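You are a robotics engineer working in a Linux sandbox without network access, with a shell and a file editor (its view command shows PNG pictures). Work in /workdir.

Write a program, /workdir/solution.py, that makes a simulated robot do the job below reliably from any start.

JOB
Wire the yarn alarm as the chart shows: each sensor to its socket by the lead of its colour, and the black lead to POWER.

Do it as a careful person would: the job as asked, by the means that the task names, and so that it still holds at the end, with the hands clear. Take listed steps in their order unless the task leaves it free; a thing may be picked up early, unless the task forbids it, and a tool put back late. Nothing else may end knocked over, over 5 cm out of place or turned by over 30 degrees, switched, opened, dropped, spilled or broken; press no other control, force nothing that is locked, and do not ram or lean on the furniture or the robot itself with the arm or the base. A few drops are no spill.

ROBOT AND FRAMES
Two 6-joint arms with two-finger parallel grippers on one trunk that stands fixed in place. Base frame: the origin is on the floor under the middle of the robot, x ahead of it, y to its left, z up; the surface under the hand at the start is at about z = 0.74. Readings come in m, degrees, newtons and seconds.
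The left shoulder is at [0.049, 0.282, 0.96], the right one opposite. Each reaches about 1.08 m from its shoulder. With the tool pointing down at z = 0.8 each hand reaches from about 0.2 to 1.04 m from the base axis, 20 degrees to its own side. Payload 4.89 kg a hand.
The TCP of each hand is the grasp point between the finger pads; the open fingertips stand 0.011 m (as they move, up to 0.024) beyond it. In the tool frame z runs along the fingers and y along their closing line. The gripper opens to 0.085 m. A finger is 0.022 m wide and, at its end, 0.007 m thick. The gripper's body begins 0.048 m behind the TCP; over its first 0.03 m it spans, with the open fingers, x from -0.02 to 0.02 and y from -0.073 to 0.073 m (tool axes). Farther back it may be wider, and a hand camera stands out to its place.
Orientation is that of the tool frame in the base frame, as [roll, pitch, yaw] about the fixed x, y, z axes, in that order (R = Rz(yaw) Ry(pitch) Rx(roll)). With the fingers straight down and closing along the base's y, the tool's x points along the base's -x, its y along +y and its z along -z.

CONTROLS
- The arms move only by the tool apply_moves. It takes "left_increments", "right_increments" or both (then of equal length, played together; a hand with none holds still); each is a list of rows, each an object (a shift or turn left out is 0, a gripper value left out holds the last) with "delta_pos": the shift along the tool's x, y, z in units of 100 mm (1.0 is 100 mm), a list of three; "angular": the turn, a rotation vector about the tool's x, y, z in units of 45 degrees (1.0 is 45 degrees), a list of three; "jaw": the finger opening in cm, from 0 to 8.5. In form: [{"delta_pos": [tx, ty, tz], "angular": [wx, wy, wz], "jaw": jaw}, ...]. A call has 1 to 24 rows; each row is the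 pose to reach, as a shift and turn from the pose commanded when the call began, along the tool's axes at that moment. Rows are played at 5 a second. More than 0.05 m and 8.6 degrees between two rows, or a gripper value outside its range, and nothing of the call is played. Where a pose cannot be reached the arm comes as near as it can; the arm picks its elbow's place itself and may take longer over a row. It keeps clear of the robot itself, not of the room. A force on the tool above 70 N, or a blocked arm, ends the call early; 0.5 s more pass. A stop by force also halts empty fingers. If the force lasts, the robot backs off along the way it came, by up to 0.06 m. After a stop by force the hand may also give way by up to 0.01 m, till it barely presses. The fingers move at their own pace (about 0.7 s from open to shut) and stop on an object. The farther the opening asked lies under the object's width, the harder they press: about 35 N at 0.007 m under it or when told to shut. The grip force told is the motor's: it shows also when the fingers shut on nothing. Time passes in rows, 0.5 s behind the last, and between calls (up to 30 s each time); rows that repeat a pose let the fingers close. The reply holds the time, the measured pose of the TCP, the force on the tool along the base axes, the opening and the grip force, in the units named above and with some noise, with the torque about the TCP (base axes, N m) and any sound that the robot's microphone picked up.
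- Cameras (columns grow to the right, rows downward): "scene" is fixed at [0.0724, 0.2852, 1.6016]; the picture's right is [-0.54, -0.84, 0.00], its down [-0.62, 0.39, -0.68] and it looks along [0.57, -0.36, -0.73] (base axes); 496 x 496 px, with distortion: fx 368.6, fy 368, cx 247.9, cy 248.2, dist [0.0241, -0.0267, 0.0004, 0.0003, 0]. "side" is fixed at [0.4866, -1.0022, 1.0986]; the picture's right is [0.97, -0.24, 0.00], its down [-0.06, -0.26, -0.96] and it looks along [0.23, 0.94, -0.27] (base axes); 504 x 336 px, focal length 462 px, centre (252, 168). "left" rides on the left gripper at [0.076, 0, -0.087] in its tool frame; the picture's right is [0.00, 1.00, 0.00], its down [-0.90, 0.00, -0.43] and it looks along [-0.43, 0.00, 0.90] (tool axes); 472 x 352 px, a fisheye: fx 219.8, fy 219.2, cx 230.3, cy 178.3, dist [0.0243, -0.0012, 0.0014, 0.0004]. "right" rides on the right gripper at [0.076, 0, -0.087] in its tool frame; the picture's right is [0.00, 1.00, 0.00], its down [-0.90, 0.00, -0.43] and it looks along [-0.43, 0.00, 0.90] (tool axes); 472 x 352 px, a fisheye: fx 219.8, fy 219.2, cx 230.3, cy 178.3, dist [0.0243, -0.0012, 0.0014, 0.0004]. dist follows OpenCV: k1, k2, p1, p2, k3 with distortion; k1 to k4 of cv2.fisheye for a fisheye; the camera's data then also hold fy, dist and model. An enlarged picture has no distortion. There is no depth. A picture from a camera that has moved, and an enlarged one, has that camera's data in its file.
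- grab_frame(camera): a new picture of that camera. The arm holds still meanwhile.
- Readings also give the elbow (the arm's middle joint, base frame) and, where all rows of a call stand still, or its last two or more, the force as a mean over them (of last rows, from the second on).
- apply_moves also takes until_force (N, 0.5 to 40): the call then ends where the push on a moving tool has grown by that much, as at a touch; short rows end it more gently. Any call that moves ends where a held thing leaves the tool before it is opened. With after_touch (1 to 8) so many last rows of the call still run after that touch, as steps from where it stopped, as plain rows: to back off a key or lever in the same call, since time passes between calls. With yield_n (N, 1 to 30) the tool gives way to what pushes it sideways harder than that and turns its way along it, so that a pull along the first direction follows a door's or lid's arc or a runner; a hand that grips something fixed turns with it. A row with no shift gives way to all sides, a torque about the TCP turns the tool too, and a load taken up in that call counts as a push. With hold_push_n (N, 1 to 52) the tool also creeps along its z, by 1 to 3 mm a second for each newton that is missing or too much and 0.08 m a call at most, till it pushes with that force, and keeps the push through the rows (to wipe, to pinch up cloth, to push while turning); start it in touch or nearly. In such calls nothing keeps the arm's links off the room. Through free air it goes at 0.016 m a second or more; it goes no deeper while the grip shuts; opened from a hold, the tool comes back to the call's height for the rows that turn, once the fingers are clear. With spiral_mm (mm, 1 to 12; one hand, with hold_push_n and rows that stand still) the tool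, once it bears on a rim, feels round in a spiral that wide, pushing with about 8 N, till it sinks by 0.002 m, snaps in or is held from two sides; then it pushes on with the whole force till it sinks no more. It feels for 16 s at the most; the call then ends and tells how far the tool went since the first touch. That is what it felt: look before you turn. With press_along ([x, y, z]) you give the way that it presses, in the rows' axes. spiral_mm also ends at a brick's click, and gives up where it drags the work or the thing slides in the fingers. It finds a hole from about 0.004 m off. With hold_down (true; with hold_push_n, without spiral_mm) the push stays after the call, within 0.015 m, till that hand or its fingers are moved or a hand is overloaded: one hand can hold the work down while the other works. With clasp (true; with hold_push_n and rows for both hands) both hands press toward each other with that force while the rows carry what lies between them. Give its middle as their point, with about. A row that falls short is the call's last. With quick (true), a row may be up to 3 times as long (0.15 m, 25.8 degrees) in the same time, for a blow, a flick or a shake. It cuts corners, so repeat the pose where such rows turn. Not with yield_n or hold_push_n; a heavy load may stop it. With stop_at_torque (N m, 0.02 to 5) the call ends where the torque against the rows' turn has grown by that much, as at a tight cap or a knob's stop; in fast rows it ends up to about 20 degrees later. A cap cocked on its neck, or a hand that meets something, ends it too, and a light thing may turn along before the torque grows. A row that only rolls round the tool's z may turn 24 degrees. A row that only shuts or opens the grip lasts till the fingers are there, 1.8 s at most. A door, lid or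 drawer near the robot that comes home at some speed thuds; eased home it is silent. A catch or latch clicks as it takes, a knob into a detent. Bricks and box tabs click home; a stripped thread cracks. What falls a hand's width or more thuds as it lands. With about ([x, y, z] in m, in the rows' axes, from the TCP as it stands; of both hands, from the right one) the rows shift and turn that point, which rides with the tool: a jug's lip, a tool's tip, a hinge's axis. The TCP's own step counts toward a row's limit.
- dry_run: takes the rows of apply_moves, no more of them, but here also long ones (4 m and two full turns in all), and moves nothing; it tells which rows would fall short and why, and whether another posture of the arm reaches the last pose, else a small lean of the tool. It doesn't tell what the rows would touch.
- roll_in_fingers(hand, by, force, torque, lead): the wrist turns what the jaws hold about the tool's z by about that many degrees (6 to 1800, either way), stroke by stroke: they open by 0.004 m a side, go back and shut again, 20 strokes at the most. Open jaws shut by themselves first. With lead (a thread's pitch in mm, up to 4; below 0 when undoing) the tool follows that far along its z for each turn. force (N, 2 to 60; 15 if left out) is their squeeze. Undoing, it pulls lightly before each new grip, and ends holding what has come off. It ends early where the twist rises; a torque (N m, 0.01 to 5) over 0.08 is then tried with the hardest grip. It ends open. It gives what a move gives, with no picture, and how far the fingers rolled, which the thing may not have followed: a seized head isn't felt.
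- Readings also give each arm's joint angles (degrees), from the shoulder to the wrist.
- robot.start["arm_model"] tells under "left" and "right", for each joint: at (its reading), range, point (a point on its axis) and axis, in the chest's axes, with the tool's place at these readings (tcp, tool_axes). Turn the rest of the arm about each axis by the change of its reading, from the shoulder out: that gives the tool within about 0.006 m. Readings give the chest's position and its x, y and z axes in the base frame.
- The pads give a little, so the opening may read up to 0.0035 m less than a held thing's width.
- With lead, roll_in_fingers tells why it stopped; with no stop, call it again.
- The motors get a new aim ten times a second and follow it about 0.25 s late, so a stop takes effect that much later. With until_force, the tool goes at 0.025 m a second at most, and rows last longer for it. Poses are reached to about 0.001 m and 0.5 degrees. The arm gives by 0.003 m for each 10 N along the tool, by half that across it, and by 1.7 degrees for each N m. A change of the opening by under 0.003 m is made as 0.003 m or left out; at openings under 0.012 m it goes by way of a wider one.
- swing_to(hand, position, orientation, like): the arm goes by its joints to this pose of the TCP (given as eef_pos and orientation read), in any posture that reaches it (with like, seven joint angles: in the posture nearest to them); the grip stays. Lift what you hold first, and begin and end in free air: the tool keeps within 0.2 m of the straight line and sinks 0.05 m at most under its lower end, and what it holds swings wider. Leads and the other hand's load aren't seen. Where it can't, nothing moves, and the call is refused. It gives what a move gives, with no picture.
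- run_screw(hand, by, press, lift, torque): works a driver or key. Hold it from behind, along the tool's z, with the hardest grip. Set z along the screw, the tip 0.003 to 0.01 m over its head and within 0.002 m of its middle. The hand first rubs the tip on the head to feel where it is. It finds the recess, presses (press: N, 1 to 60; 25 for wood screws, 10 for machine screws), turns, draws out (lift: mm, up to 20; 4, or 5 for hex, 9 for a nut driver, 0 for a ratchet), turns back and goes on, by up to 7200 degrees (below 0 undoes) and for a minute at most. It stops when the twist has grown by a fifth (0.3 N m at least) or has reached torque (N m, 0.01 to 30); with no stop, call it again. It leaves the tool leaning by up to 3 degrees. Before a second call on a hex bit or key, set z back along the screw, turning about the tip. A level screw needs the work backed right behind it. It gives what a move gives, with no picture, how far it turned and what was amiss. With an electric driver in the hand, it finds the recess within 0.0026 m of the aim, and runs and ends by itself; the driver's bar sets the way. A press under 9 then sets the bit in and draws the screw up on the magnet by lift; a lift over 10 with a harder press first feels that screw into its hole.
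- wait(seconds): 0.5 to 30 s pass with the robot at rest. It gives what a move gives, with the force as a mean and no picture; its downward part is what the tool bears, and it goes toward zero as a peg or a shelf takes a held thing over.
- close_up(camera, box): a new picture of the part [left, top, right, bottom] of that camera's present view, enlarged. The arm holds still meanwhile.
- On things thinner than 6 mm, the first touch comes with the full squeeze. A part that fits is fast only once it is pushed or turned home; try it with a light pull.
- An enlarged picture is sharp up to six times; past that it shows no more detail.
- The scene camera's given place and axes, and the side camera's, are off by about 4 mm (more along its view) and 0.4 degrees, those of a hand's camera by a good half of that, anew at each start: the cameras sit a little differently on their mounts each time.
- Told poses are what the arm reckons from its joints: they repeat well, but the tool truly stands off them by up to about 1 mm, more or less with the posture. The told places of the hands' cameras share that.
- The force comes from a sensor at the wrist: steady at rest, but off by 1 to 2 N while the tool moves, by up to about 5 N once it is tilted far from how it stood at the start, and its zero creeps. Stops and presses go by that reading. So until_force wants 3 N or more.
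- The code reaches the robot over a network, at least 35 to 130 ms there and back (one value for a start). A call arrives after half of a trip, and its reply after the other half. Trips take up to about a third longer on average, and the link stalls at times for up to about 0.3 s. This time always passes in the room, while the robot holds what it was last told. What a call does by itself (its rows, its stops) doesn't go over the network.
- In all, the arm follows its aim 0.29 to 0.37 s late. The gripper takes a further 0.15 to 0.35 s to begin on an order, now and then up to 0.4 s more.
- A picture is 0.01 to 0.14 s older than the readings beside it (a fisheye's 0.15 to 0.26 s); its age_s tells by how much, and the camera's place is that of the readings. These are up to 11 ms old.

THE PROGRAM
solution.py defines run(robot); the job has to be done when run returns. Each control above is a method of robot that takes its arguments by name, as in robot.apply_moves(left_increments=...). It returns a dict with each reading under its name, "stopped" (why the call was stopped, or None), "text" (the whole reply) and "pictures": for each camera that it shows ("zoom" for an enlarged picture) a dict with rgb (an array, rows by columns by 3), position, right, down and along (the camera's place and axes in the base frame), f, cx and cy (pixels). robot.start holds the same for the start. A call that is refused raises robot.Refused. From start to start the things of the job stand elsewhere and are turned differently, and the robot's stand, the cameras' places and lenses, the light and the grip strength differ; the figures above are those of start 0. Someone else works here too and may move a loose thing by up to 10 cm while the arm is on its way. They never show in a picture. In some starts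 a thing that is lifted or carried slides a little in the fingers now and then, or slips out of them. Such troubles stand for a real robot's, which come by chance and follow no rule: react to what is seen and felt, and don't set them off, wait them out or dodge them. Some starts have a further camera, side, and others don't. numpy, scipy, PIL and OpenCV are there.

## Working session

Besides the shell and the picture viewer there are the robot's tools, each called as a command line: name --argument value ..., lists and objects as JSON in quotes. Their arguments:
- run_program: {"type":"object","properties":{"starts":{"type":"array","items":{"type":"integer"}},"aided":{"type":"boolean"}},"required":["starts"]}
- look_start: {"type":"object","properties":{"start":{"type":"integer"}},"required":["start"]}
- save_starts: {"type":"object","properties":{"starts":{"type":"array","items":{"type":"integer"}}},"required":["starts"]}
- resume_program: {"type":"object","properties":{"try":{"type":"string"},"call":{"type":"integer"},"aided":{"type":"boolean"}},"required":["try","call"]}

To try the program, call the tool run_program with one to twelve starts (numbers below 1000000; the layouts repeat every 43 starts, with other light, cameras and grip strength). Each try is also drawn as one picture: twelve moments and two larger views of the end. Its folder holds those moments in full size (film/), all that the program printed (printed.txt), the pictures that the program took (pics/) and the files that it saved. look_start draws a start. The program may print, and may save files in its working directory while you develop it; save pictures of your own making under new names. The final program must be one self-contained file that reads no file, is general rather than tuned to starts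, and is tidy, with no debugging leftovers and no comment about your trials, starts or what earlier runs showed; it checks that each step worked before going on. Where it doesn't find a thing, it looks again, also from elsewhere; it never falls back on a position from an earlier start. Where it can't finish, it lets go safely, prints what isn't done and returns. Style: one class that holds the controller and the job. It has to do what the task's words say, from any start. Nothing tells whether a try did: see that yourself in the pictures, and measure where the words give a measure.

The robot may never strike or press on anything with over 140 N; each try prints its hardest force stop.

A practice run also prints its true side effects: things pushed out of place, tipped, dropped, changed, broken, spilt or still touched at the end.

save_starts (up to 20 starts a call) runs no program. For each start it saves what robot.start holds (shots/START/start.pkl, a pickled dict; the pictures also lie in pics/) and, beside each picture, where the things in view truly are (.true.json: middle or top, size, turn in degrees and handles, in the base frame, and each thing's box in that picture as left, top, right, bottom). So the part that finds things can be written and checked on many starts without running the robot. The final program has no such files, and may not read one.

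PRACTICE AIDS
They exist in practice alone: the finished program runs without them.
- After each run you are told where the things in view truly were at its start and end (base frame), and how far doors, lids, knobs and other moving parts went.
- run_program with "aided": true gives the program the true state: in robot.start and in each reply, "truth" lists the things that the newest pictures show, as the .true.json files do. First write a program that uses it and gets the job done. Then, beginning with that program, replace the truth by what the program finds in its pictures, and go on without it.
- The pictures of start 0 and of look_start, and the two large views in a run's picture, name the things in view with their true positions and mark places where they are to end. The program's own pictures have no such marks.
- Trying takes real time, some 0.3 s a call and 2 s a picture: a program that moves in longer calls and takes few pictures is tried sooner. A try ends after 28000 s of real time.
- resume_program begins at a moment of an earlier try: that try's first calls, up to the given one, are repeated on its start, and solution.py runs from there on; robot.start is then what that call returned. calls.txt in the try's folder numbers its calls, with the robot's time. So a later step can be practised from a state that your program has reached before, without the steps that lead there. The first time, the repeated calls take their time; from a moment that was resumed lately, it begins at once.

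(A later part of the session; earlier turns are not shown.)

```bash
cd /workdir && sed -n 300,560p src/e_job.py; cat src/z_dev.py src/x2.py
```

```text
        """Where the tip of the held plug's pin is, seen from the mouth of a hole."""
        (position, axes), (front, axis) = self.pose(hand), self.held[hand]
        return position + axes @ (front + axis * (POWER_PIN_LENGTH if key[0] == "black" else PIN_LENGTH)) - self.holes[key]

    def cable_by(self, hand, key, azimuth):
        """The azimuth from a hole to a cable that would be caught under the plug's barrel, or None.

        A cable may hover, so all the space over the hole is searched, and two views have to agree.
        """
        hover, level = self.pose(hand), grid(0, heading(0), heading(90), span(0.01, 0.001), span(0.01, 0.001))
        offsets = level.reshape(-1, 3) + UP * np.linspace(0.002, 0.024, 12)[:, None, None]
        points, radii = self.holes[key] + offsets, np.linalg.norm(offsets[..., :2], axis=-1)
        seen = np.array([(radii < 0.01) & ((colour != key[0]) | (offsets[..., 2] < 0.013)) for colour in COLOURS])
        for second in (False, True):
            if second:
                view = hover[0] + UP * 0.06 + heading(azimuth + SIDE[hand] * 45) * 0.028
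                self.go({hand: (view, hover[1])}, pace=0.015, rest=4)
            pic = self.look(hand, points.reshape(-1, 3))
            if second:
                self.go({hand: hover}, pace=0.015, rest=4)
            seen &= [sample(pic, likeness(pic, colour), points) > 0.5 for colour in COLOURS]
            counts = (seen & (radii < 0.007)).sum((1, 2))
            if counts.max() < 8:
                return None
        cable = offsets[seen[counts.argmax()], :2]
        across = np.linalg.svd(cable - cable.mean(0), full_matrices=False)[2][1]
        return azimuth_of(across if across @ cable.mean(0) > 0 else -across)

    def clear_hole(self, hand, key, azimuth):
        """Sweep cables off a hole with the pin of the held plug, each time in a fresh direction."""
        hover, tried = self.pose(hand), self.sweeps.setdefault(key, [])
        for _ in range(4):
            toward = self.cable_by(hand, key, azimuth)
            if toward is None and key not in self.blocked:
                return
            self.blocked.discard(key)
            ways = heading((azimuth + 180 if toward is None else toward) + np.array([0, 180, 45, -45, 135, -135]))
            way = ways[np.argmin([k / 10 + sum(max(way @ old, 0) ** 2 for old in tried) for k, way in enumerate(ways)])]
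            tried.append(way)
            low, length = hover[0] - self.tip(hand, key) + UP * 0.0016, 0.045
            while length > 0.012 and self.clearance(hand, low + way * length, hover[1], 1.3) < 0.001:
                length -= 0.002
            for position in (hover[0] - way * 0.013, low - way * 0.013, low + way * length):
                if not self.move({hand: (position, hover[1])}, pace=0.005, until_force=4):
                    break
            self.shift(hand, UP * 0.025, pace=0.008)
            self.go({hand: hover}, pace=0.01, rest=4)
            self.confirm_grip(hand, key[0])

    def peck(self, hand, key, aim, floor):
        """Lower the pin at a place by a hole till it bears lightly; true if it sinks under the floor instead."""
        self.shift(hand, aim + UP * 0.003 - self.tip(hand, key), rest=3)
        idle = self.force(hand)
        for step in (0.0045, 0.002, 0.002, 0.002):
            self.shift(hand, -UP * step, pace=0.002, rest=3)
            if self.tip(hand, key)[2] < floor:
                self.give_way(hand, idle)
                return True
            if (self.force(hand) - idle)[2] > 4.5:
                break
        return False

    def feel_into(self, hand, key, azimuth):
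        """Touch the surface beside the hole, then peck where the hole is most likely to be till the pin sinks in."""
        along, across = np.meshgrid(span(0.008, 0.00025), span(0.004, 0.00025), indexing="ij")
        places = along[..., None] * heading(azimuth) + across[..., None] * heading(azimuth + 90)
        odds = (1 + (along / 0.003) ** 2 + (across / 0.0012) ** 2) ** -2.5
        self.go({hand: self.over(hand, self.holes[key] + UP * 0.02, azimuth)}, rest=3)
        if not self.peck(hand, key, heading(azimuth + 90) * 0.005, -0.0035):
            surface = min(self.tip(hand, key)[2], 0.001)
            for _ in range(16):
                self.shift(hand, UP * 0.005)
                aim = places[np.unravel_index(cv2.GaussianBlur(odds, (0, 0), 2.0).argmax(), odds.shape)]
                if self.peck(hand, key, aim, surface - (0.0017 if key[0] == "black" else 0.0023)):
                    return
                tip = self.tip(hand, key)
                off = np.linalg.norm((places - tip)[..., :2], axis=-1)
                caught, dipping = np.exp(-(off / CAPTURE) ** 4), np.exp(-(off / RIM) ** 4)
                odds *= (dipping + 0.05) * (1 - 0.7 * caught) if tip[2] < surface - 0.00045 else 1 - 0.95 * dipping
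        self.spoilt.add(hand)
        self.shift(hand, UP * 0.03)
        raise RuntimeError(f"the {key[0]} plug does not find its {key[1]}")

    def give_way(self, hand, idle):
        """Shift sideways till the hole no longer bears on the pin."""
        for _ in range(3):
            load = (self.force(hand) - idle) * [1, 1, 0]
            if np.linalg.norm(load) < 1.5:
                break
            self.shift(hand, load * 0.00018, rest=3)

    def push(self, hand, depth, force):
        """Push straight down and ease off again; true if a plug was heard to snap in."""
        aim = self.pose(hand)[0][2] - depth
        self.sounds.discard("snap")
        if self.shift(hand, -UP * depth, pace=depth / 14, rest=2, until_force=force):
            self.shift(hand, UP * (self.pose(hand)[0][2] - aim), rest=2)
        return "snap" in self.sounds

    def push_home(self, hand, key, azimuth):
        """Push the plug in by its barrel, or else by its shoulder; one that still stands proud is drawn out again."""
        position, axes = self.pose(hand)
        snapped = self.push(hand, (position + axes @ self.held[hand][0] - self.holes[key])[2] + 0.014, 28)
        self.open(hand, 2.4)
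        snapped = snapped or self.press_shoulder(hand, key, azimuth)
        self.shift(hand, axes[:, 2] * -0.06, pace=0.015, rest=4)
        height = self.standing_height(hand, key)
        if snapped if height is None else height < HOME:
            self.seated.add(key)
            return self.travel({hand: self.home(hand)}, within=0.03, jaw=8.5)
        if height is not None:
            self.blocked.add(key)
            self.draw_out(hand, key, azimuth, height)
        raise RuntimeError(f"the {key[0]} plug does not go home in its {key[1]}")

    def press_shoulder(self, hand, key, azimuth):
        """Shut the fingers on the plug's boot and press on the back of its barrel."""
        axes = leaning(azimuth, PLUG_LEAN)
        corner = self.holes[key] + UP * (BARREL_LENGTH + 0.012)
        self.go({hand: (corner - axes @ [PAD_HALF_WIDTH - 0.001, 0, PAD_END], axes)}, pace=0.01, rest=3)
        self.play({hand: [{"jaw": 0.0}] * 5})
        snapped = self.push(hand, 0.032, 40)
        self.open(hand, 2.4)
        return snapped

    def standing_height(self, hand, key):
        """How high the barrel of a plug stands over its hole, or None if no plug is seen there."""
        hole = self.holes[key]
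        pic = self.look_at_plug(hand, hole, -UP)
        fits = [fit_plug([pic], key[0], hole + UP * up, -UP, [0.0006, 0.0006, 0.004], 0.02) for up in (0.002, 0.009)]
        front, _, shown = max(fits, key=lambda fit: fit[2] + 0.1 * (fit is fits[0]))
        return (front - hole)[2] if shown > 0.5 else None

    def come_to(self, key):
        """Bring the handier of the two empty hands close to a hole; gives that hand and its azimuth."""
        _, azimuth, hand = min((*self.approach(hand, key), hand) for hand in HANDS)
        self.travel({OTHER[hand]: self.home(OTHER[hand])}, within=0.03, jaw=8.5)
        position, axes = self.over(hand, self.holes[key], azimuth)
        self.go({hand: self.pose(hand)}, jaw=2.4)
        self.travel({hand: (position - axes[:, 2] * 0.06, axes)}, pace=0.03, rest=4)
        return hand, azimuth

    def draw_out(self, hand, key, azimuth, height):
        """Take a plug that stands in its hole by the barrel and draw it out."""
        position, axes = self.over(hand, self.holes[key], azimuth)
        self.move({hand: (position + UP * (height + 0.002), axes)}, pace=0.005, until_force=6)
        self.shut(hand, self.holes[key] + UP * height, -UP)
        self.seated.discard(key)
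        self.shift(hand, UP * 0.04, pace=0.004, rest=3)
        self.check_grip(hand, key[0])

    def unplug(self, key):
        """Take a plug out of its hole again, so as to get hold of its lead."""
        hand, azimuth = self.come_to(key)
        height = self.standing_height(hand, key)
        self.proud.discard(key)
        if height is None:
            self.seated.discard(key)
            raise RuntimeError(f"no {key[0]} plug is in its {key[1]}")
        self.draw_out(hand, key, azimuth, height)

    # --------------------------------------------------------------------------------- the job

    def missing(self, colour):
        """The holes that still lack their plug of this colour, the sensor first."""
        return [key for key in self.holes if key[0] == colour and key not in self.seated]

    def stand_back(self):
        """Take the empty hands out of the way."""
        for hand in HANDS:
            if hand not in self.held:
                if self.now[f"{hand}_opening"] < 0.02:
                    self.open(hand, 2.4)
                self.travel({hand: self.home(hand)}, within=0.03, jaw=8.5)

    def attempt(self, step, *arguments):
        """Do a step; if it fails, say why and give false."""
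        try:
            step(*arguments)
        except (RuntimeError, self.robot.Refused) as setback:
            print(f"Setback: {setback}.")
            return False
        return True

    def let_go(self, hand):
        """Release a plug whose lead hangs on the other hand or in a hole."""
        self.open(hand, 4.0)
        self.stand_back()

    def wire(self, colour):
        """Seat the plugs of one lead, step by step from whatever state it is in; ends with empty hands."""
        self.failed_grasps, setbacks, misses = [], 0, 0
        for _ in range(50):
            keys, hands = self.missing(colour), sorted(self.held, key=self.grips_well)
            anchored = len(keys) == 1 and colour != "black"
            if not hands and (not keys or setbacks >= SETBACKS):
                return
            if not hands and (anchored or self.proud.intersection(keys)):
                step = self.unplug, next(key for key in (*self.proud, *self.seated) if key[0] == colour)
            elif not hands:
                step = self.pick_up, colour
            elif self.grips_well(hands[0]) and setbacks < SETBACKS and (misses < 3 or len(hands) == 2):
                if len(hands) < len(keys):
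                    step, misses = (self.take_other_end, hands[0], colour, misses + setbacks > 0), misses + 1
                else:
                    step, misses = (self.plug_in_next, colour, keys), 0
            elif len(hands) == 2 or anchored:
                step = self.let_go, hands[0]
            else:
                step, misses = (self.put_down, hands[0], colour, misses >= 3), 0
            if not self.attempt(*step):
                setbacks += 1
                self.attempt(self.stand_back)
        for hand in list(self.held):
            self.attempt(self.let_go, hand)

    def inspect(self):
        """Look whether every plug still sits home, from several sides and then from close by."""
        doubtful = set(self.seated)
        self.sounds.discard("pop")
        for hand, azimuth in (("right", 0), ("left", -25), ("right", 25)):
            if doubtful:
                self.travel({hand: self.viewpoint(hand, self.place(0.05, 0, 0.06), 0.33, 50, azimuth)}, within=0.03, rest=4)
                heights = {key: self.standing_height(hand, key) for key in sorted(doubtful)}
                doubtful = {key for key, height in heights.items() if height is None or height > HOME}
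                self.stand_back()
        for key in sorted(doubtful):
            height = self.standing_height(self.come_to(key)[0], key)
            if height is None or height > HOME:
                self.seated.remove(key)
                self.proud.update([] if height is None else [key])
        self.stand_back()

    def run(self):
        if not any(self.attempt(self.survey) for _ in range(3)):
            print("Not done: no lead is plugged in.")
            return
        failures, checked = dict.fromkeys(LEADS, 0), True
        for _ in range(18):
            colours = [colour for colour, count in failures.items() if self.missing(colour) and count < 3]
            if not colours:
                break
            colour = min(colours, key=failures.get)
            self.wire(colour)
            failures[colour] += bool(self.missing(colour))
            if "pop" in self.sounds or len(colours) == 1:
                checked = any(self.attempt(self.inspect) for _ in range(3))
        self.attempt(self.stand_back)
        undone = [f"{colour} plug in its {end}" for colour in LEADS for _, end in self.missing(colour)]
        undone += [] if checked else ["a last look at the plugs"]
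        print(f"Not done: {', '.join(undone)}." if undone else "All leads are plugged in.")


def run(robot):
    YarnAlarmWirer(robot).run()


# ---- dev logging
MAX_SETBACKS = 10
import sys, time, pickle, traceback
np.set_printoptions(precision=4, suppress=True, linewidth=200)
LOG = open('log.txt', 'w', buffering=1)
def log(*a): print(*a, file=LOG)
T = {}; HIST = {}
_W = YarnAlarmWirer
class Spy:
    def __init__(s, r): s.r = r; s.start = r.start; s.Refused = r.Refused; s.n = 0; s.truth = None
    def __getattr__(s, k):
        def f(**a):
            t = time.time(); o = getattr(s.r, k)(**a); s.n += 1; T[k] = T.get(k, 0) + time.time() - t
            if o.get('truth'): s.truth = o['truth']
            if k == 'apply_moves' and (o['stopped'] or o.get('heard') or 'until_force' in a):
                h = 'left' if 'left_increments' in a else 'right'
                log('   #%d' % s.n, h, a.get('until_force') and round(a['until_force']), '|', (o['stopped'] or '').replace('the force on the tool changed by as much as was asked', 'F').split(';')[0][:110], '|', o.get('heard'), o[h + '_eef_pos'], 'F', o[h + '_wrist_force'], o[h + '_opening'])
            return o
        return f
def _wrap(name, after=None):
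    f = getattr(_W, name)
    def g(s, *a, **k):
        if not after: HIST[s.robot.n] = (dict(s.held), set(s.seated), set(s.spoilt))
        if not after: log('#%d t=%.0f' % (s.robot.n, s.now['clock']), name, *[x for x in a if isinstance(x, (str, tuple, float))])
        r = f(s, *a, **k)
        if after: after(s, r, *a)
        return r
    setattr(_W, name, g)
for n in 'find_rig measure_holes read_chart pick_up take_other_end plug_in_next feel_into push_home press_shoulder put_down unplug draw_out come_to inspect'.split():
    if hasattr(_W, n): _wrap(n)
def _grip(s, r, hand, colour):
    p, R = s.pose(hand); f, a = s.held[hand]; t = [x for x in (s.robot.truth or []) if x['name'] == colour + ' plug']
    m = p + R @ (f - a * .011); e = ''
    if t:
        t = min(t, key=lambda x: np.linalg.norm(x['centre'] - m)); e = 'est-true(tool) %s' % np.round(R.T @ (m - t['centre']) * 1000, 1) + ' tilt %s est %.1f' % (t.get('tilt'), np.degrees(np.arcsin(abs((R @ a)[2]))))
    log('   #%d grip' % s.robot.n, hand, np.round(f * 1000, 1), 'ang %.1f' % np.degrees(np.arctan2(a[0], a[2])), 'ok' if s.grips_well(hand) else 'POOR', s.now[hand + '_opening'], e)
_wrap('check_grip', _grip)
_wrap('choose_grasp', lambda s, r, plugs: log('   plugs', [(np.round(f - s.origin, 3).tolist(), round(azimuth_of(a)), bool(c)) for f, a, c in plugs], '->', r and (r[0], np.round(r[1] - s.origin, 3), r[3])))
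_wrap('standing_height', lambda s, r, *a: log('   standing', r and round(r * 1000, 1)))
_wrap('push', lambda s, r, h, *a: log('   push', r, h in s.held and 'front h %.1f' % (1000 * ((s.pose(h)[0] + s.pose(h)[1] @ s.held[h][0])[2] - s.table))))
P = []
_wrap('peck', lambda s, r, h, key, aim, floor: P.append(np.round(s.tip(h, key) * 1000, 1).tolist()))
_wrap('cable_by', lambda s, r, h, key, az: r is not None and log('   #%d CABLE' % s.robot.n, key, round(r)))
_wrap('clear_hole', lambda s, r, h, key, az: s.sweeps[key] and log('   SWEPT', key, [round(azimuth_of(w)) for w in s.sweeps[key]]))
_feel = _W.feel_into
def feel(s, h, key, az):
    P.clear()
    try: _feel(s, h, key, az)
    finally: log('   PECKS', len(P) - 1, key, h, P)
_W.feel_into = feel
_wrap('survey', lambda s, r: log('   origin', s.origin, s.yaw, 'mounts', {h: np.round(m * 1000, 1) for h, m in s.mounts.items()}, 'chart', s.chart[0] - s.origin, s.chart[1], {k[0]: round((s.origin[1] + .154 - v[1]) / .044) for k, v in s.holes.items() if k[1] == 'socket'}, 'sensor', s.holes['blue', 'sensor'] - s.origin))
_move = _W.move
def move(s, goals, *a, **k):
    if s.origin is not None:
        for h, g in goals.items():
            st = s.pose(h); c = [s.clearance(h, *s.between(h, st, g, u), s.now[h + '_opening'] * 100) for u in np.linspace(0, 1, 9)]
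            if min(c) < min(.01, c[0] - .002, c[-1] - .002) or min(c) < 0 and np.linalg.norm(st[0] - g[0]) > .03: log('   TIGHT #%d' % s.robot.n, h, np.round(np.array(c) * 1000))
    r = _move(s, goals, *a, **k)
    for h, g in goals.items():
        e = s.pose(h)[0] - g[0]
        if r and np.linalg.norm(e) > .006 and 'until_force' not in k and sys._getframe(2).f_code.co_name != 'push': log('   SHORT #%d' % s.robot.n, h, np.round(e * 1000, 1))
    return r
_W.move = move
_fit = fit_plug
def fit_plug(pics, colour, front, axis, *a, **k):
    r = _fit(pics, colour, front, axis, *a, **k)
    log('      fit', len(pics), 'moved', np.round((r[0] - front) * 1000, 1), 'turn %.1f' % np.degrees(np.linalg.norm(np.cross(axis, r[1]))), 'shown %.2f' % r[2], r[0], r[1])
    return r
_print = print
def print(*a, **k):
    _print(*a, **k)
    if 'file' not in k:
        _print('!!', *a, file=LOG); T['setbacks'] = T.get('setbacks', 0) + 1
        if T['setbacks'] >= MAX_SETBACKS and 'Setback' in a[0]: raise LookupError('dev stop')
def run(robot):
    w = _W(Spy(robot)); t = time.time()
    try: w.run()
    except LookupError as e: log('LOOKUP', e if type(e) is LookupError else traceback.format_exc())
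    except Exception: log(traceback.format_exc())
    log('end', w.robot.n, w.now['clock'], sorted(w.seated), round(time.time() - t), {k: round(v) for k, v in T.items()}, 'cpu', round(time.process_time()))
    _print('seated', len(w.seated))
    pickle.dump({k: v for k, v in w.__dict__.items() if k not in ('robot', 'now')}, open('state.pkl', 'wb')); pickle.dump(HIST, open('hist.pkl', 'wb'))

def revive(robot, run, call=None, **over):
    if call: over = {**dict(zip(('held', 'seated', 'spoilt'), pickle.load(open(f'/workdir/runs/{run}/hist.pkl', 'rb'))[call])), **over}
    st = pickle.load(open(f'/workdir/runs/{run}/state.pkl', 'rb')); w = _W.__new__(_W); w.__dict__.update(proud=set(), sounds=set(), blocked=set(), sweeps={}, failed_grasps=[]); w.__dict__.update(st); w.__dict__.update(over)
    w.robot = Spy(robot); w.now = robot.wait(seconds=.5); return w

# ---- dev: fault injection (drops), one a lead
MAX_SETBACKS = 45
DONE = set()
def drop(s, hand, tag):
    if tag in DONE or hand not in s.held: return
    DONE.add(tag); log('#%d INJECT' % s.robot.n, tag, hand)
    s.robot.apply_moves(**{hand + '_increments': [{'jaw': 3.0}] * 8}); s.robot.apply_moves(**{hand + '_increments': [{'jaw': 0.0}] * 5})
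    s.settle()
_wire = _W.wire
def wire(s, c): s.colour = c; return _wire(s, c)
_W.wire = wire
_hang = _W.hang
def hang(s, h, calm):
    r = _hang(s, h, calm)
    if s.colour == 'red': drop(s, h, 'hang')
    return r
_W.hang = hang
_abreast = _W.abreast
def abreast(s):
    _abreast(s)
    if s.colour == 'yellow': drop(s, HANDS[int(s.origin[0] * 1e5) % 2], 'abreast')
_W.abreast = abreast
_clear = _W.clear_hole
def clear(s, h, key, az):
    if key == ('green', 'socket') or key == ('orange', 'sensor') or key[0] == 'black': drop(s, h, key)
    return _clear(s, h, key, az)
_W.clear_hole = clear
```

```bash
cd /workdir && cat src/c_vis.py; cat t_far.py t_all.py
```

```text
# ------------------------------------------------------------------------------------------ vision

def ramp(value, middle, width):
    return np.clip((value - middle) / width + 0.5, 0, 1).astype(np.float32)


def grey(pic):
    return pic["rgb"].astype(np.float32).mean(2)


def likeness(pic, colour, printed=False):
    """How much each pixel looks like a lead (or small print) of this colour, from 0 to 1."""
    rgb = cv2.GaussianBlur(pic["rgb"].astype(np.float32) / 255, (0, 0), max(0.6, pic["f"] / 800))
    hue, saturation, value = cv2.split(cv2.cvtColor(rgb, cv2.COLOR_RGB2HSV))
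    if colour == "black":
        dark = ramp(-value / np.percentile(value, 70), -0.62, 0.2) * ramp(-saturation * value, -0.12, 0.06)
        warmth = cv2.GaussianBlur(rgb[..., 0] - rgb[..., 2], (0, 0), 1.0) / (value + 0.03)
        return dark if printed else dark * ramp(-warmth, -0.11, 0.1)
    middle, tolerance, *least = COLOURS[colour]
    off = np.abs((hue - middle + 180) % 360 - 180)
    return ramp(-off, -tolerance, 6) * ramp(saturation, least[printed], 0.12) * ramp(saturation * value, 0.022, 0.02)


def row_of(middle, yaw, pitch, count):
    """Places of a row of evenly spaced things, from the robot's left to its right."""
    return middle + np.outer((count - 1) / 2 - np.arange(count), heading(yaw + 90)) * pitch


def find_labels(pic, height):
    """The row of coloured sensor labels: its middle, its yaw and its colours from the left, or None."""
    maps, step, best = [likeness(pic, c, True) for c in COLOURS], 0.002, (0.0,)
    pitch = int(round(SENSOR_PITCH / step))
    for yaw in range(-20, 21, 2):
        plane = grid(np.array([0.8, 0, height]), heading(yaw), heading(yaw - 90), span(0.3, step), span(0.5, step))
        fill = np.array([cv2.blur(sample(pic, m, plane), (21, 7)) for m in maps]).clip(0)
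        row = np.array([np.roll(fill, (2 - k) * pitch, 2) for k in range(5)])
        score = np.minimum(np.sqrt(row.max(0)).sum(0), np.sqrt(row.max(1)).sum(0))
        i, j = np.unravel_index(score.argmax(), score.shape)
        if score[i, j] > best[0]:
            best = (score[i, j], plane[i, j], yaw, row[:, :, i, j])
    if best[0] < 2.5:
        return None
    return best[1], best[2], [list(COLOURS)[k] for k in linear_sum_assignment(-best[3])[1]]


def hole_contrast(pic, plane, step):
    """For each point of a level grid, how much darker it is than an even ring round it."""
    image = sample(pic, grey(pic), plane)
    r = np.hypot(*np.meshgrid(span(0.005, step), span(0.005, step)))
    core, ring = (r < 0.002) * 1.0, ((r > 0.0036) & (r < 0.005)) * 1.0
    inside = cv2.filter2D(image, -1, core / core.sum())
    around = cv2.filter2D(image, -1, ring / ring.sum())
    uneven = np.sqrt(np.maximum(cv2.filter2D(image * image, -1, ring / ring.sum()) - around ** 2, 0))
    return (around - inside - 2 * uneven) / (around + 1), image, inside, around


def find_hole(pic, guess, reach=0.006):
    """The middle of the dark hole near a guessed place, in the level plane through it, or None."""
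    step = 0.00025
    plane = grid(guess, heading(0), heading(90), span(reach + 0.006, step), span(reach + 0.006, step))
    if not in_view(pic, plane).all():
        return None
    contrast, image, inside, around = hole_contrast(pic, plane, step)
    contrast[np.linalg.norm(plane - guess, axis=-1) > reach] = -1
    at = np.unravel_index(contrast.argmax(), contrast.shape)
    if contrast[at] < 0.12:
        return None
    weight = np.clip(0.7 * around[at] + 0.3 * inside[at] - image, 0, None)
    weight *= np.linalg.norm(plane - plane[at], axis=-1) < 0.0036
    return (plane * weight[..., None]).sum((0, 1)) / weight.sum()


def find_hole_row(pic, middle, yaw, pitch, count):
    """Middle and yaw of the row of holes near a guess, or None."""
    step, best = 0.0005, (0.0,)
    for angle in yaw + span(4, 0.5):
        plane = grid(middle, heading(angle), heading(angle - 90), span(0.02, step), span(0.17, step))
        contrast = cv2.dilate(np.clip(hole_contrast(pic, plane, step)[0], 0, 0.3), np.ones((3, 3)))
        columns = plane.shape[1] // 2 + span(0.018 / step, 1)
        score = sum(contrast[:, columns + int(round((k - (count - 1) / 2) * pitch / step))] for k in range(count))
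        score = cv2.GaussianBlur(score, (0, 0), 1.5)
        i, j = np.unravel_index(score.argmax(), score.shape)
        if score[i, j] > best[0]:
            best = (score[i, j], plane[i, columns[j]], angle)
    return best[1:] if best[0] > 0.1 * count else None


def chart_axes(yaw):
    """Directions to the right along the chart and up its face."""
    t = np.radians(CHART_LEAN)
    return heading(yaw - 90), heading(yaw) * np.sin(t) + UP * np.cos(t)


def find_chart(pic, guess, yaw, reach, turn):
    """The chart's foot, its yaw and its rows' colours from the top, by its coloured lines, or None."""
    maps = [cv2.GaussianBlur(likeness(pic, c, True), (0, 0), pic["f"] * 0.005) for c in LEADS]

    def lines(feet, angle):
        right, up = chart_axes(angle)
        points = grid(np.zeros(3), up, right, CHART_ROWS, np.linspace(-0.5, 0.5, 13) * CHART_LINE)
        on, off = (feet[:, None] + (points + up * lift).reshape(-1, 3) for lift in (0, -0.009))
        fill = [np.maximum(sample(pic, m, on) - sample(pic, m, off), 0) for m in maps]
        return np.array(fill).reshape(6, len(feet), 6, -1).mean(3)

    def score(feet, angle):
        return lines(feet, angle).max(2).sum(0)

    feet = grid(guess, heading(0), heading(90), span(reach, 0.005), span(reach, 0.02)).reshape(-1, 3)
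    tried = [(score(feet, angle), angle) for angle in yaw + span(turn, 3)]
    scores, angle = max(tried, key=lambda t: t[0].max())
    foot = feet[scores.argmax()]
    fit = minimize(lambda v: -score((foot + [v[0] / 200, v[1] / 100, 0])[None], angle + v[2])[0], np.zeros(3),
                   method="Nelder-Mead", options={"initial_simplex": np.vstack([np.zeros(3), np.eye(3)])}).x
    foot, angle = foot + [fit[0] / 200, fit[1] / 100, 0], angle + fit[2]
    fill = lines(foot[None], angle)[:, 0].T
    order = linear_sum_assignment(-fill)[1]
    if np.sort(fill[np.arange(6), order])[1] < 0.15:
        return None
    return foot, angle, [LEADS[k] for k in order]


def white_balance(pic, height):
    """Gains that give the table, which fills most of the picture, the same pale tint in any camera."""
    plane = grid(np.array([0.85, 0, height]), heading(0), heading(90), span(0.15, 0.005), span(0.45, 0.005))
    rgb = sample(pic, pic["rgb"].astype(np.float32), plane).reshape(-1, 3)
    rgb = rgb[rgb.min(1) > 40]
    gains = np.array(TABLE_TINT) / np.median(rgb / rgb[:, 1:2], 0)
    return (gains / gains.max()).astype(np.float32)


def glyph(pic, middle, right, up, half_width):
    """The dark print round a point of a plane, scaled to one height, as a unit vector, or None."""
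    step = 0.0004
    plane = grid(middle, -up, right, span(0.015, step), span(half_width, step))
    if not in_view(pic, plane).all():
        return None
    image = cv2.GaussianBlur(sample(pic, grey(pic), plane), (0, 0), 0.8)
    paper, darkest = np.percentile(image, 75), np.percentile(image[15:-15], 1)
    ink = np.clip((paper - image) / max(paper - darkest, 1), 0, 1)
    _, labels, boxes, _ = cv2.connectedComponentsWithStats((ink > 0.5).astype(np.uint8))
    level = len(ink) / 2
    parts = [k for k, (_, y, _, h, area) in enumerate(boxes)
             if k and y + 3 < level < y + h - 3 and h < len(ink) - 4 and area > 40]
    if not parts:
        return None
    ys, xs = np.nonzero(np.isin(labels, parts))
    scale = 24 / (np.ptp(ys) + 1)
    shift = np.array([24, 16]) - scale * np.array([xs.min() + xs.max(), ys.min() + ys.max()]) / 2
    ink *= cv2.dilate(np.isin(labels, parts).astype(np.uint8), np.ones((3, 3)))
    shape = cv2.warpAffine(ink, np.array([[scale, 0, shift[0]], [0, scale, shift[1]]]), (48, 32))
    shape = cv2.GaussianBlur(shape, (0, 0), 1.2).ravel()
    return unit(shape - shape.mean())


def find_plugs(pic, colour, plane, allowed=1.0, angles=range(0, 360, 10)):
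    """Plugs that lie in the plane of a grid, best first: score, barrel's front and axis of each.

    The angles are those of the pin, from the grid's first direction toward its second.
    """
    first, second = plane[1, 0] - plane[0, 0], plane[0, 1] - plane[0, 0]
    step = np.linalg.norm(first)
    dark = sample(pic, likeness(pic, "black", True), plane)
    tint = dark if colour == "black" else sample(pic, likeness(pic, colour), plane)
    x, y = np.meshgrid(span(0.028, step), span(0.028, step), indexing="ij")
    turns, scores = heading(np.array(angles, float)), []
    for c, s, _ in turns:
        along, across = x * c + y * s, np.abs(y * c - x * s)

        def mean(image, back, front, inner, outer):
            kernel = ((along > back) & (along < front) & (across >= inner) & (across < outer)).astype(np.float32)
            return cv2.filter2D(image, -1, kernel / kernel.sum(), borderType=cv2.BORDER_CONSTANT)

        score = mean(tint, -0.012, 0.012, 0, 0.0055) - 0.7 * mean(tint, -0.012, 0.012, 0.009, 0.013)
        score -= 0.5 * mean(tint, 0.016, 0.024, 0, 0.006)
        boot = mean(dark, -0.022, -0.015, 0, 0.0025) - mean(dark, 0.016, 0.026, 0, 0.0025)
        scores.append(score + 0.4 * boot * np.clip(score * 2, 0, 1))
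    best, found = np.max(scores, 0) * allowed * in_view(pic, plane), []
    while len(found) < 4 and best.max() > 0.7:
        at = np.unravel_index(best.argmax(), best.shape)
        c, s, _ = turns[np.argmax([score[at] for score in scores])]
        axis, side = (first * c + second * s) / step, (second * c - first * s) / step
        found.append((float(best[at]), plane[at] + axis * BARREL_LENGTH / 2, axis))
        best[np.hypot((plane - plane[at]) @ axis / 0.024, (plane - plane[at]) @ side / 0.011) < 1] = 0
    return found


def barrel_outline(front, axis, eye, with_back):
    """Points on a barrel's outline as seen from the eye, and the outline's normals there."""
    view = unit(eye - front + axis * BARREL_LENGTH / 2)
    side = unit(np.cross(axis, view))
    near = np.cross(side, axis)
    facing, rim = np.sign(axis @ view), BARREL_RADIUS - 0.0008
    points, tangents, outward = [], [], []
    for sign in (-1, 1):
        for back in OUTLINE_STEPS:
            points.append(front - axis * back + sign * side * BARREL_RADIUS)
            tangents.append(axis)
            outward.append(sign * side)
    arcs = [(front, axis, -facing * rim, rim, (-50, -42, -34, 34, 42, 50))]
    if with_back:
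        bulge = 0.0038 if facing < 0 else rim
        arcs.append((front - axis * BARREL_LENGTH, -axis, bulge, bulge, (-25, -15, -5, 5, 15, 25)))
    for middle, out, bulge, radius, angles in arcs:
        for a in np.radians(angles):
            points.append(middle + side * radius * np.sin(a) + near * bulge * np.cos(a))
            tangents.append(side * radius * np.cos(a) - near * bulge * np.sin(a))
            outward.append(out)
    normals = unit(np.cross(np.array(points) - eye, tangents))
    return np.array(points), normals * np.sign((normals * outward).sum(1))[:, None]


def fit_plug(pics, colour, front, axis, doubt, tilt_doubt, reach=0.005, frame=np.eye(3)):
    """Fit a barrel to its outline in some pictures, beginning at a guess.

    doubt is the guess's error along the frame's axes (m), tilt_doubt that of its axis about them (rad).
    Gives the barrel's front, its axis and the share of the outline that the worst picture shows.
    """
    maps = [-1.5 * np.log(grey(pic) + 10) if colour == "black" else likeness(pic, colour) for pic in pics]
    first_middle, first_axis = front - axis * BARREL_LENGTH / 2, axis
    middle, swell, step, shown = first_middle.copy(), np.zeros(2), 0.0001, 0.0
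    ribbed = np.tile((OUTLINE_STEPS > 0.005) & (OUTLINE_STEPS < 0.022), 2)
    for window in (reach, reach, reach / 2, 0.002, 0.0015, 0.001):
        rows, gaps, trust = [], [], []
        offsets = span(window + 0.001, step)
        for pic, tint in zip(pics, maps):
            points, normals = barrel_outline(middle + axis * BARREL_LENGTH / 2, axis, pic["position"], colour != "black")
            profiles = sample(pic, tint, points[:, None] + offsets[None, :, None] * normals[:, None])
            kernel = np.concatenate([np.linspace(0.5, 1.5, 10), [0], -np.linspace(1.5, 0.5, 10)])[None] / 10
            edges = cv2.filter2D(profiles, -1, kernel)[:, 10:-10]
            at = (edges * (1 - 0.3 * (offsets[10:-10] / window) ** 2)).argmax(1)
            widening = np.column_stack([np.ones(len(at)), np.append(ribbed, np.zeros(len(at) - len(ribbed)))])
            gaps.append(offsets[10 + at] - widening @ swell)
            trust.append((edges[np.arange(len(at)), at] > 0.3) & in_view(pic, points))
            rows.append(np.column_stack([normals, np.cross(points - middle, normals), widening]))
        matrix, gap, good = np.vstack(rows), np.concatenate(gaps), np.concatenate(trust)
        prior = block_diag((frame / doubt).T, (frame / tilt_doubt).T, np.eye(2) / 0.0003)
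        back = np.concatenate([first_middle - middle, np.cross(axis, first_axis), 0.0002 - swell])
        change = np.zeros(8)
        for spread in (window, window / 2, window / 4, window / 4):
            weight = good / np.hypot(1, (gap - matrix @ change) / spread) / 0.0003
            change = np.linalg.lstsq(np.vstack([matrix * weight[:, None], prior]),
                                     np.concatenate([gap * weight, prior @ back]), rcond=None)[0]
        middle, axis, swell = middle + change[:3], Rotation.from_rotvec(change[3:6]).apply(axis), swell + change[6:]
        shown = (good & (np.abs(gap - matrix @ change) < 0.0007)).reshape(len(pics), -1).mean(1).min()
    return middle + axis * BARREL_LENGTH / 2, axis, shown


def calibrate(sightings, rows):
    """Adjust both rows of holes and both cameras' mounts to all sightings of the holes.

    sightings holds hand, picture, hole numbers and pixels for each view; rows holds middle and yaw
    of the sockets and of the sensors. Gives the eleven holes and each hand's mount error.
    """
    def unpack(v):
        holes = np.vstack([row_of(middle + v[4 * k:4 * k + 3] * 0.02, yaw + 5 * v[4 * k + 3], pitch, count)
                           for k, ((middle, yaw), pitch, count)
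                           in enumerate(zip(rows, (SOCKET_PITCH, SENSOR_PITCH), (6, 5)))])
        mounts = v[8:20].reshape(2, 6) * np.repeat([0.002, 0.004], 3)
        return holes + v[20:53].reshape(11, 3) * 0.0001, dict(zip(HANDS, mounts)), v[53:].reshape(-1, 3) * 0.0004

    def misfit(v):
        holes, mounts, shifts = unpack(v)
        errors = [(project(remounted(pic, mounts[hand]), holes[numbers] + shift) - pixels).ravel() / pic["f"] / 0.0005
                  for (hand, pic, numbers, pixels), shift in zip(sightings, shifts)]
        return np.concatenate([*errors, v])

    return unpack(least_squares(misfit, np.zeros(53 + 3 * len(sightings)), loss="soft_l1").x)[:2]

import pickle, numpy as np
from clean import *
def stretch(w,h,p,R):
    a=w.arms[h]; return np.linalg.norm(w.wrist(h,p,R[:,2])[0][2]-a['base'])/a['length']
for run,plugs in (('025_start73',[([0.9459,0.2754,0.747],[-0.555,-0.8319,0]),([0.9856,0.2487,0.7471],[-0.5556,-0.8315,0])]),('025_start80',[([0.9478,0.2636,0.7466],[-0.1582,-0.9874,0]),([0.9942,0.2465,0.7466],[-0.0569,-0.9984,0])])):
    st=pickle.load(open(f'runs/{run}/state.pkl','rb')); w=YarnAlarmWirer.__new__(YarnAlarmWirer); w.__dict__.update(st); w.seated={k for k in w.seated if k[0]=='red'}
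    for f,a in plugs:
        print(run,f)
        for lean,way,c in GRASPS:
            p,R=w.grasp(np.array(f),np.array(a),lean,way,False); h='left'
            print('  ',lean,way,[round(float(stretch(w,h,p+UP*u,R)),3) for u in (0,.1)],round(np.degrees(w.spin(h,p,R))),[round(1000*w.clearance(h,p+UP*u,R,j)) for u,j in ((0,2.4),(.02,2.4),(.05,4),(.1,7),(.16,7))])
import pickle, json, glob, numpy as np
from clean import *
def stretch(w,h,p,R):
    a=w.arms[h]; return np.linalg.norm(w.wrist(h,p,R[:,2])[0][2]-a['base'])/a['length']
st=pickle.load(open('runs/025_start80/state.pkl','rb'))
def layouts():
  for s in range(1,40):
    T={}
    for f in glob.glob(f'shots/{s}/pics/*.true.json'):
        for t in json.load(open(f))['things']: T[t['name'],tuple(t.get('centre',t.get('top',[0])))]=t
    yield s,list(T.values())
if __name__=='__main__':
  for s,T in layouts():
    if s==1: print(sorted({t['name'] for t in T})); print(pickle.load(open('shots/1/start.pkl','rb'))['arm_model']['left']['range'])
    w=YarnAlarmWirer.__new__(YarnAlarmWirer); w.__dict__.update(st); w.seated=set(); out=[]
    for c in COLOURS:
        P=np.array([t['centre'] for t in T if t['name']==c+' plug']); L=[t['centre'] for t in T if t['name']==c+' lead']
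        if len(P)==0 or not L: out.append(c+' ?'); continue
        a=unit((P.mean(0)-L[0])*[1,1,0]); h='left' if P[0][1]>0 else 'right'
        S=np.array([[stretch(w,h,p+UP*.1,R) for p,R in (w.grasp(q+a*.011,a,l,wy,False) for l,wy,_ in GRASPS)] for q in P]).min(0)
        if S[0]>.96: out.append(f'{c} {np.round(P[:,:2],2).tolist()} az {azimuth_of(a):.0f} {S.round(3)}')
    if out: print(s,*out)
```

```bash
cd /workdir && ./build.sh >/dev/null; python3 t_far.py; python3 t_all.py; cat ev.sh pn.py ov.py sub.py
```

```text
025_start73 [0.9459, 0.2754, 0.747]
   55.0 1 [1.144, 1.152] -31 [31, 34, 40, 69, 103]
   49 1 [1.122, 1.132] -35 [30, 32, 39, 67, 103]
   25 1 [1.041, 1.056] -48 [25, 27, 32, 60, 98]
   0 1 [0.972, 0.987] -56 [15, 27, 32, 60, 94]
   0 -1 [0.972, 0.987] 124 [20, 27, 32, 60, 94]
   25 -1 [0.924, 0.933] 120 [-1, 11, 35, 61, 97]
   45 -1 [0.905, 0.904] 121 [-25, -11, 16, 53, 96]
025_start73 [0.9856, 0.2487, 0.7471]
   55.0 1 [1.19, 1.198] -32 [49, 49, 47, 52, 67]
   49 1 [1.169, 1.179] -37 [48, 48, 46, 51, 68]
   25 1 [1.091, 1.105] -50 [44, 44, 40, 50, 74]
   0 1 [1.026, 1.04] -58 [28, 34, 40, 52, 79]
   0 -1 [1.026, 1.04] 122 [28, 34, 40, 52, 79]
   25 -1 [0.98, 0.988] 119 [15, 23, 39, 57, 84]
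   45 -1 [0.962, 0.96] 119 [-10, 10, 22, 49, 84]
025_start80 [0.9478, 0.2636, 0.7466]
   55.0 1 [1.014, 1.02] -55 [90, 94, 107, 119, 145]
   49 1 [1.004, 1.012] -60 [88, 92, 105, 119, 144]
   25 1 [0.978, 0.992] -73 [81, 85, 98, 114, 141]
   0 1 [0.97, 0.985] -82 [54, 66, 88, 112, 138]
   0 -1 [0.97, 0.985] 98 [80, 86, 96, 112, 138]
   25 -1 [0.977, 0.988] 92 [33, 40, 57, 99, 132]
   45 -1 [0.992, 0.997] 85 [-9, 7, 18, 57, 114]
025_start80 [0.9942, 0.2465, 0.7466]
   55.0 1 [1.035, 1.039] -65 [62, 68, 73, 82, 107]
   49 1 [1.029, 1.035] -70 [60, 66, 72, 81, 105]
   25 1 [1.02, 1.033] -81 [55, 60, 66, 75, 100]
   0 1 [1.028, 1.042] -88 [54, 60, 65, 74, 98]
   0 -1 [1.028, 1.042] 92 [54, 60, 65, 74, 98]
   25 -1 [1.05, 1.061] 85 [38, 47, 53, 64, 91]
   45 -1 [1.076, 1.082] 77 [24, 33, 41, 52, 81]
['blue lead', 'blue plug', 'green lead', 'green plug', 'orange lead', 'orange plug', 'power lead', 'red lead', 'red plug', 'yellow lead', 'yellow plug']
[[-170.0, 170.0], [-95.0, 112.0], [0.0, 0.0], [2.0, 164.0], [-66.0, 273.0], [-170.0, 170.0], [-175.0, 175.0]]
2 yellow [[0.86, 0.16], [0.9, 0.14]] az -121 [1.022 1.006 0.953 0.912 0.912 0.883 0.871]
5 yellow [[0.91, 0.22], [0.96, 0.2]] az -113 [1.045 1.031 0.986 0.954 0.954 0.933 0.925]
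6 orange [[0.94, -0.2], [0.99, -0.2]] az 95 [0.974 0.971 0.975 0.991 0.991 1.017 1.044]
10 yellow [[0.94, 0.19], [0.98, 0.17]] az -122 [1.118 1.101 1.04  0.99  0.99  0.952 0.933]
14 yellow [[0.86, 0.31], [0.9, 0.29]] az -118 [1.02  1.001 0.932 0.874 0.874 0.83  0.808]
24 yellow [[0.9, 0.34], [0.94, 0.33]] az -106 [1.01  0.995 0.947 0.912 0.912 0.889 0.88 ]
26 yellow [[0.92, 0.21], [0.97, 0.2]] az -107 [1.023 1.012 0.982 0.965 0.965 0.958 0.96 ]
29 yellow [[0.92, 0.23], [0.97, 0.21]] az -114 [1.068 1.053 1.004 0.967 0.967 0.942 0.931]
30 yellow [[0.95, 0.28], [0.99, 0.26]] az -124 [1.152 1.132 1.056 0.987 0.987 0.932 0.903]
35 yellow [[0.82, 0.28], [0.86, 0.25]] az -121 [0.973 0.954 0.885 0.827 0.827 0.784 0.762]
37 yellow [[0.95, 0.28], [1.0, 0.26]] az -98 [1.013 1.006 0.989 0.985 0.985 0.992 1.003]
#!/bin/bash
# notable events of a run
for d in runs/$1_start*; do echo "== $d"; grep -E "pop|thud|!!|TIGHT|SHORT|unplug|inspect|come_to|put_down|CABLE|SWEPT|POOR|press_shoulder|left the tool|Traceback|PECKS ([5-9]|[12][0-9]|0)" $d/log.txt | sed -E 's/ \[\[.*//; s/ F \[.*//' | cut -c1-${2:-110}; done
import sys,glob,re
# picture file for the k-th picture call
def pics(run):
    calls=[l.split() for l in open(f'/workdir/runs/{run}/calls.txt')]
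    fs=sorted([f for f in glob.glob(f'/workdir/runs/{run}/pics/*.png') if not f.split('/')[-1].startswith('000')],key=lambda f:int(f.split('/')[-1].split('_')[0]))
    pc=[int(c[0]) for c in calls if c[3] in('close_up','grab_frame')]
    return dict(zip(pc,fs)),len(pc),len(fs)
if __name__=='__main__':
    d,a,b=pics(sys.argv[1]); lo,hi=int(sys.argv[2]),int(sys.argv[3])
    print(a,b,file=sys.stderr); print(' '.join(v for k,v in d.items() if lo<=k<=hi))
import sys,re,pn
from tl import *
def overview(run,colour,hand='left'):
    L=open(f'runs/{run}/log.txt').read(); m=re.search(r'#(\d+) t=\d+ pick_up '+colour,L)
    if not m: return np.zeros((10,10,3),np.uint8)
    d,_,_=pn.pics(run); f=next(f for k,f in d.items() if k>int(m[1]) and f.endswith(hand+'.png'))
    st=pickle.load(open(f'runs/{run}/state.pkl','rb')); p=pic(run,int(f.split('/')[-1].split('_')[0]),hand)
    pl=grid(st['origin']+[.06,0,.06],-heading(0),-heading(90),span(.12,.0014),span(.2,.0014))
    return np.clip(sample(p,p['rgb'].astype(np.float32),pl),0,255).astype(np.uint8)[...,::-1].copy()
if __name__=='__main__':
    runs=sorted(d.split('/')[-1] for d in glob.glob(f'runs/{sys.argv[1]}_start*')); ims=[];lab=[]
    for r in runs:
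        for c in sys.argv[2:]:
            c,h=(c+':left').split(':')[:2]
            ims.append(overview(r,c,h));lab.append(r[9:]+' before '+c)
    mont(ims,'v/a.png',6,1,lab)
def sub(path, old, new):
    s = open(path).read(); assert s.count(old) == 1, (path, old, s.count(old)); open(path, 'w').write(s.replace(old, new))
def swap(path, first, after, new):
    s = open(path).read(); a = s.index(first); b = s.index(after, a + 1); open(path, 'w').write(s[:a] + new + s[b:])
A, B, C, D, E, Z = ('src/' + n + '.py' for n in 'a_head b_geo c_vis d_ctl e_job z_dev'.split())
```

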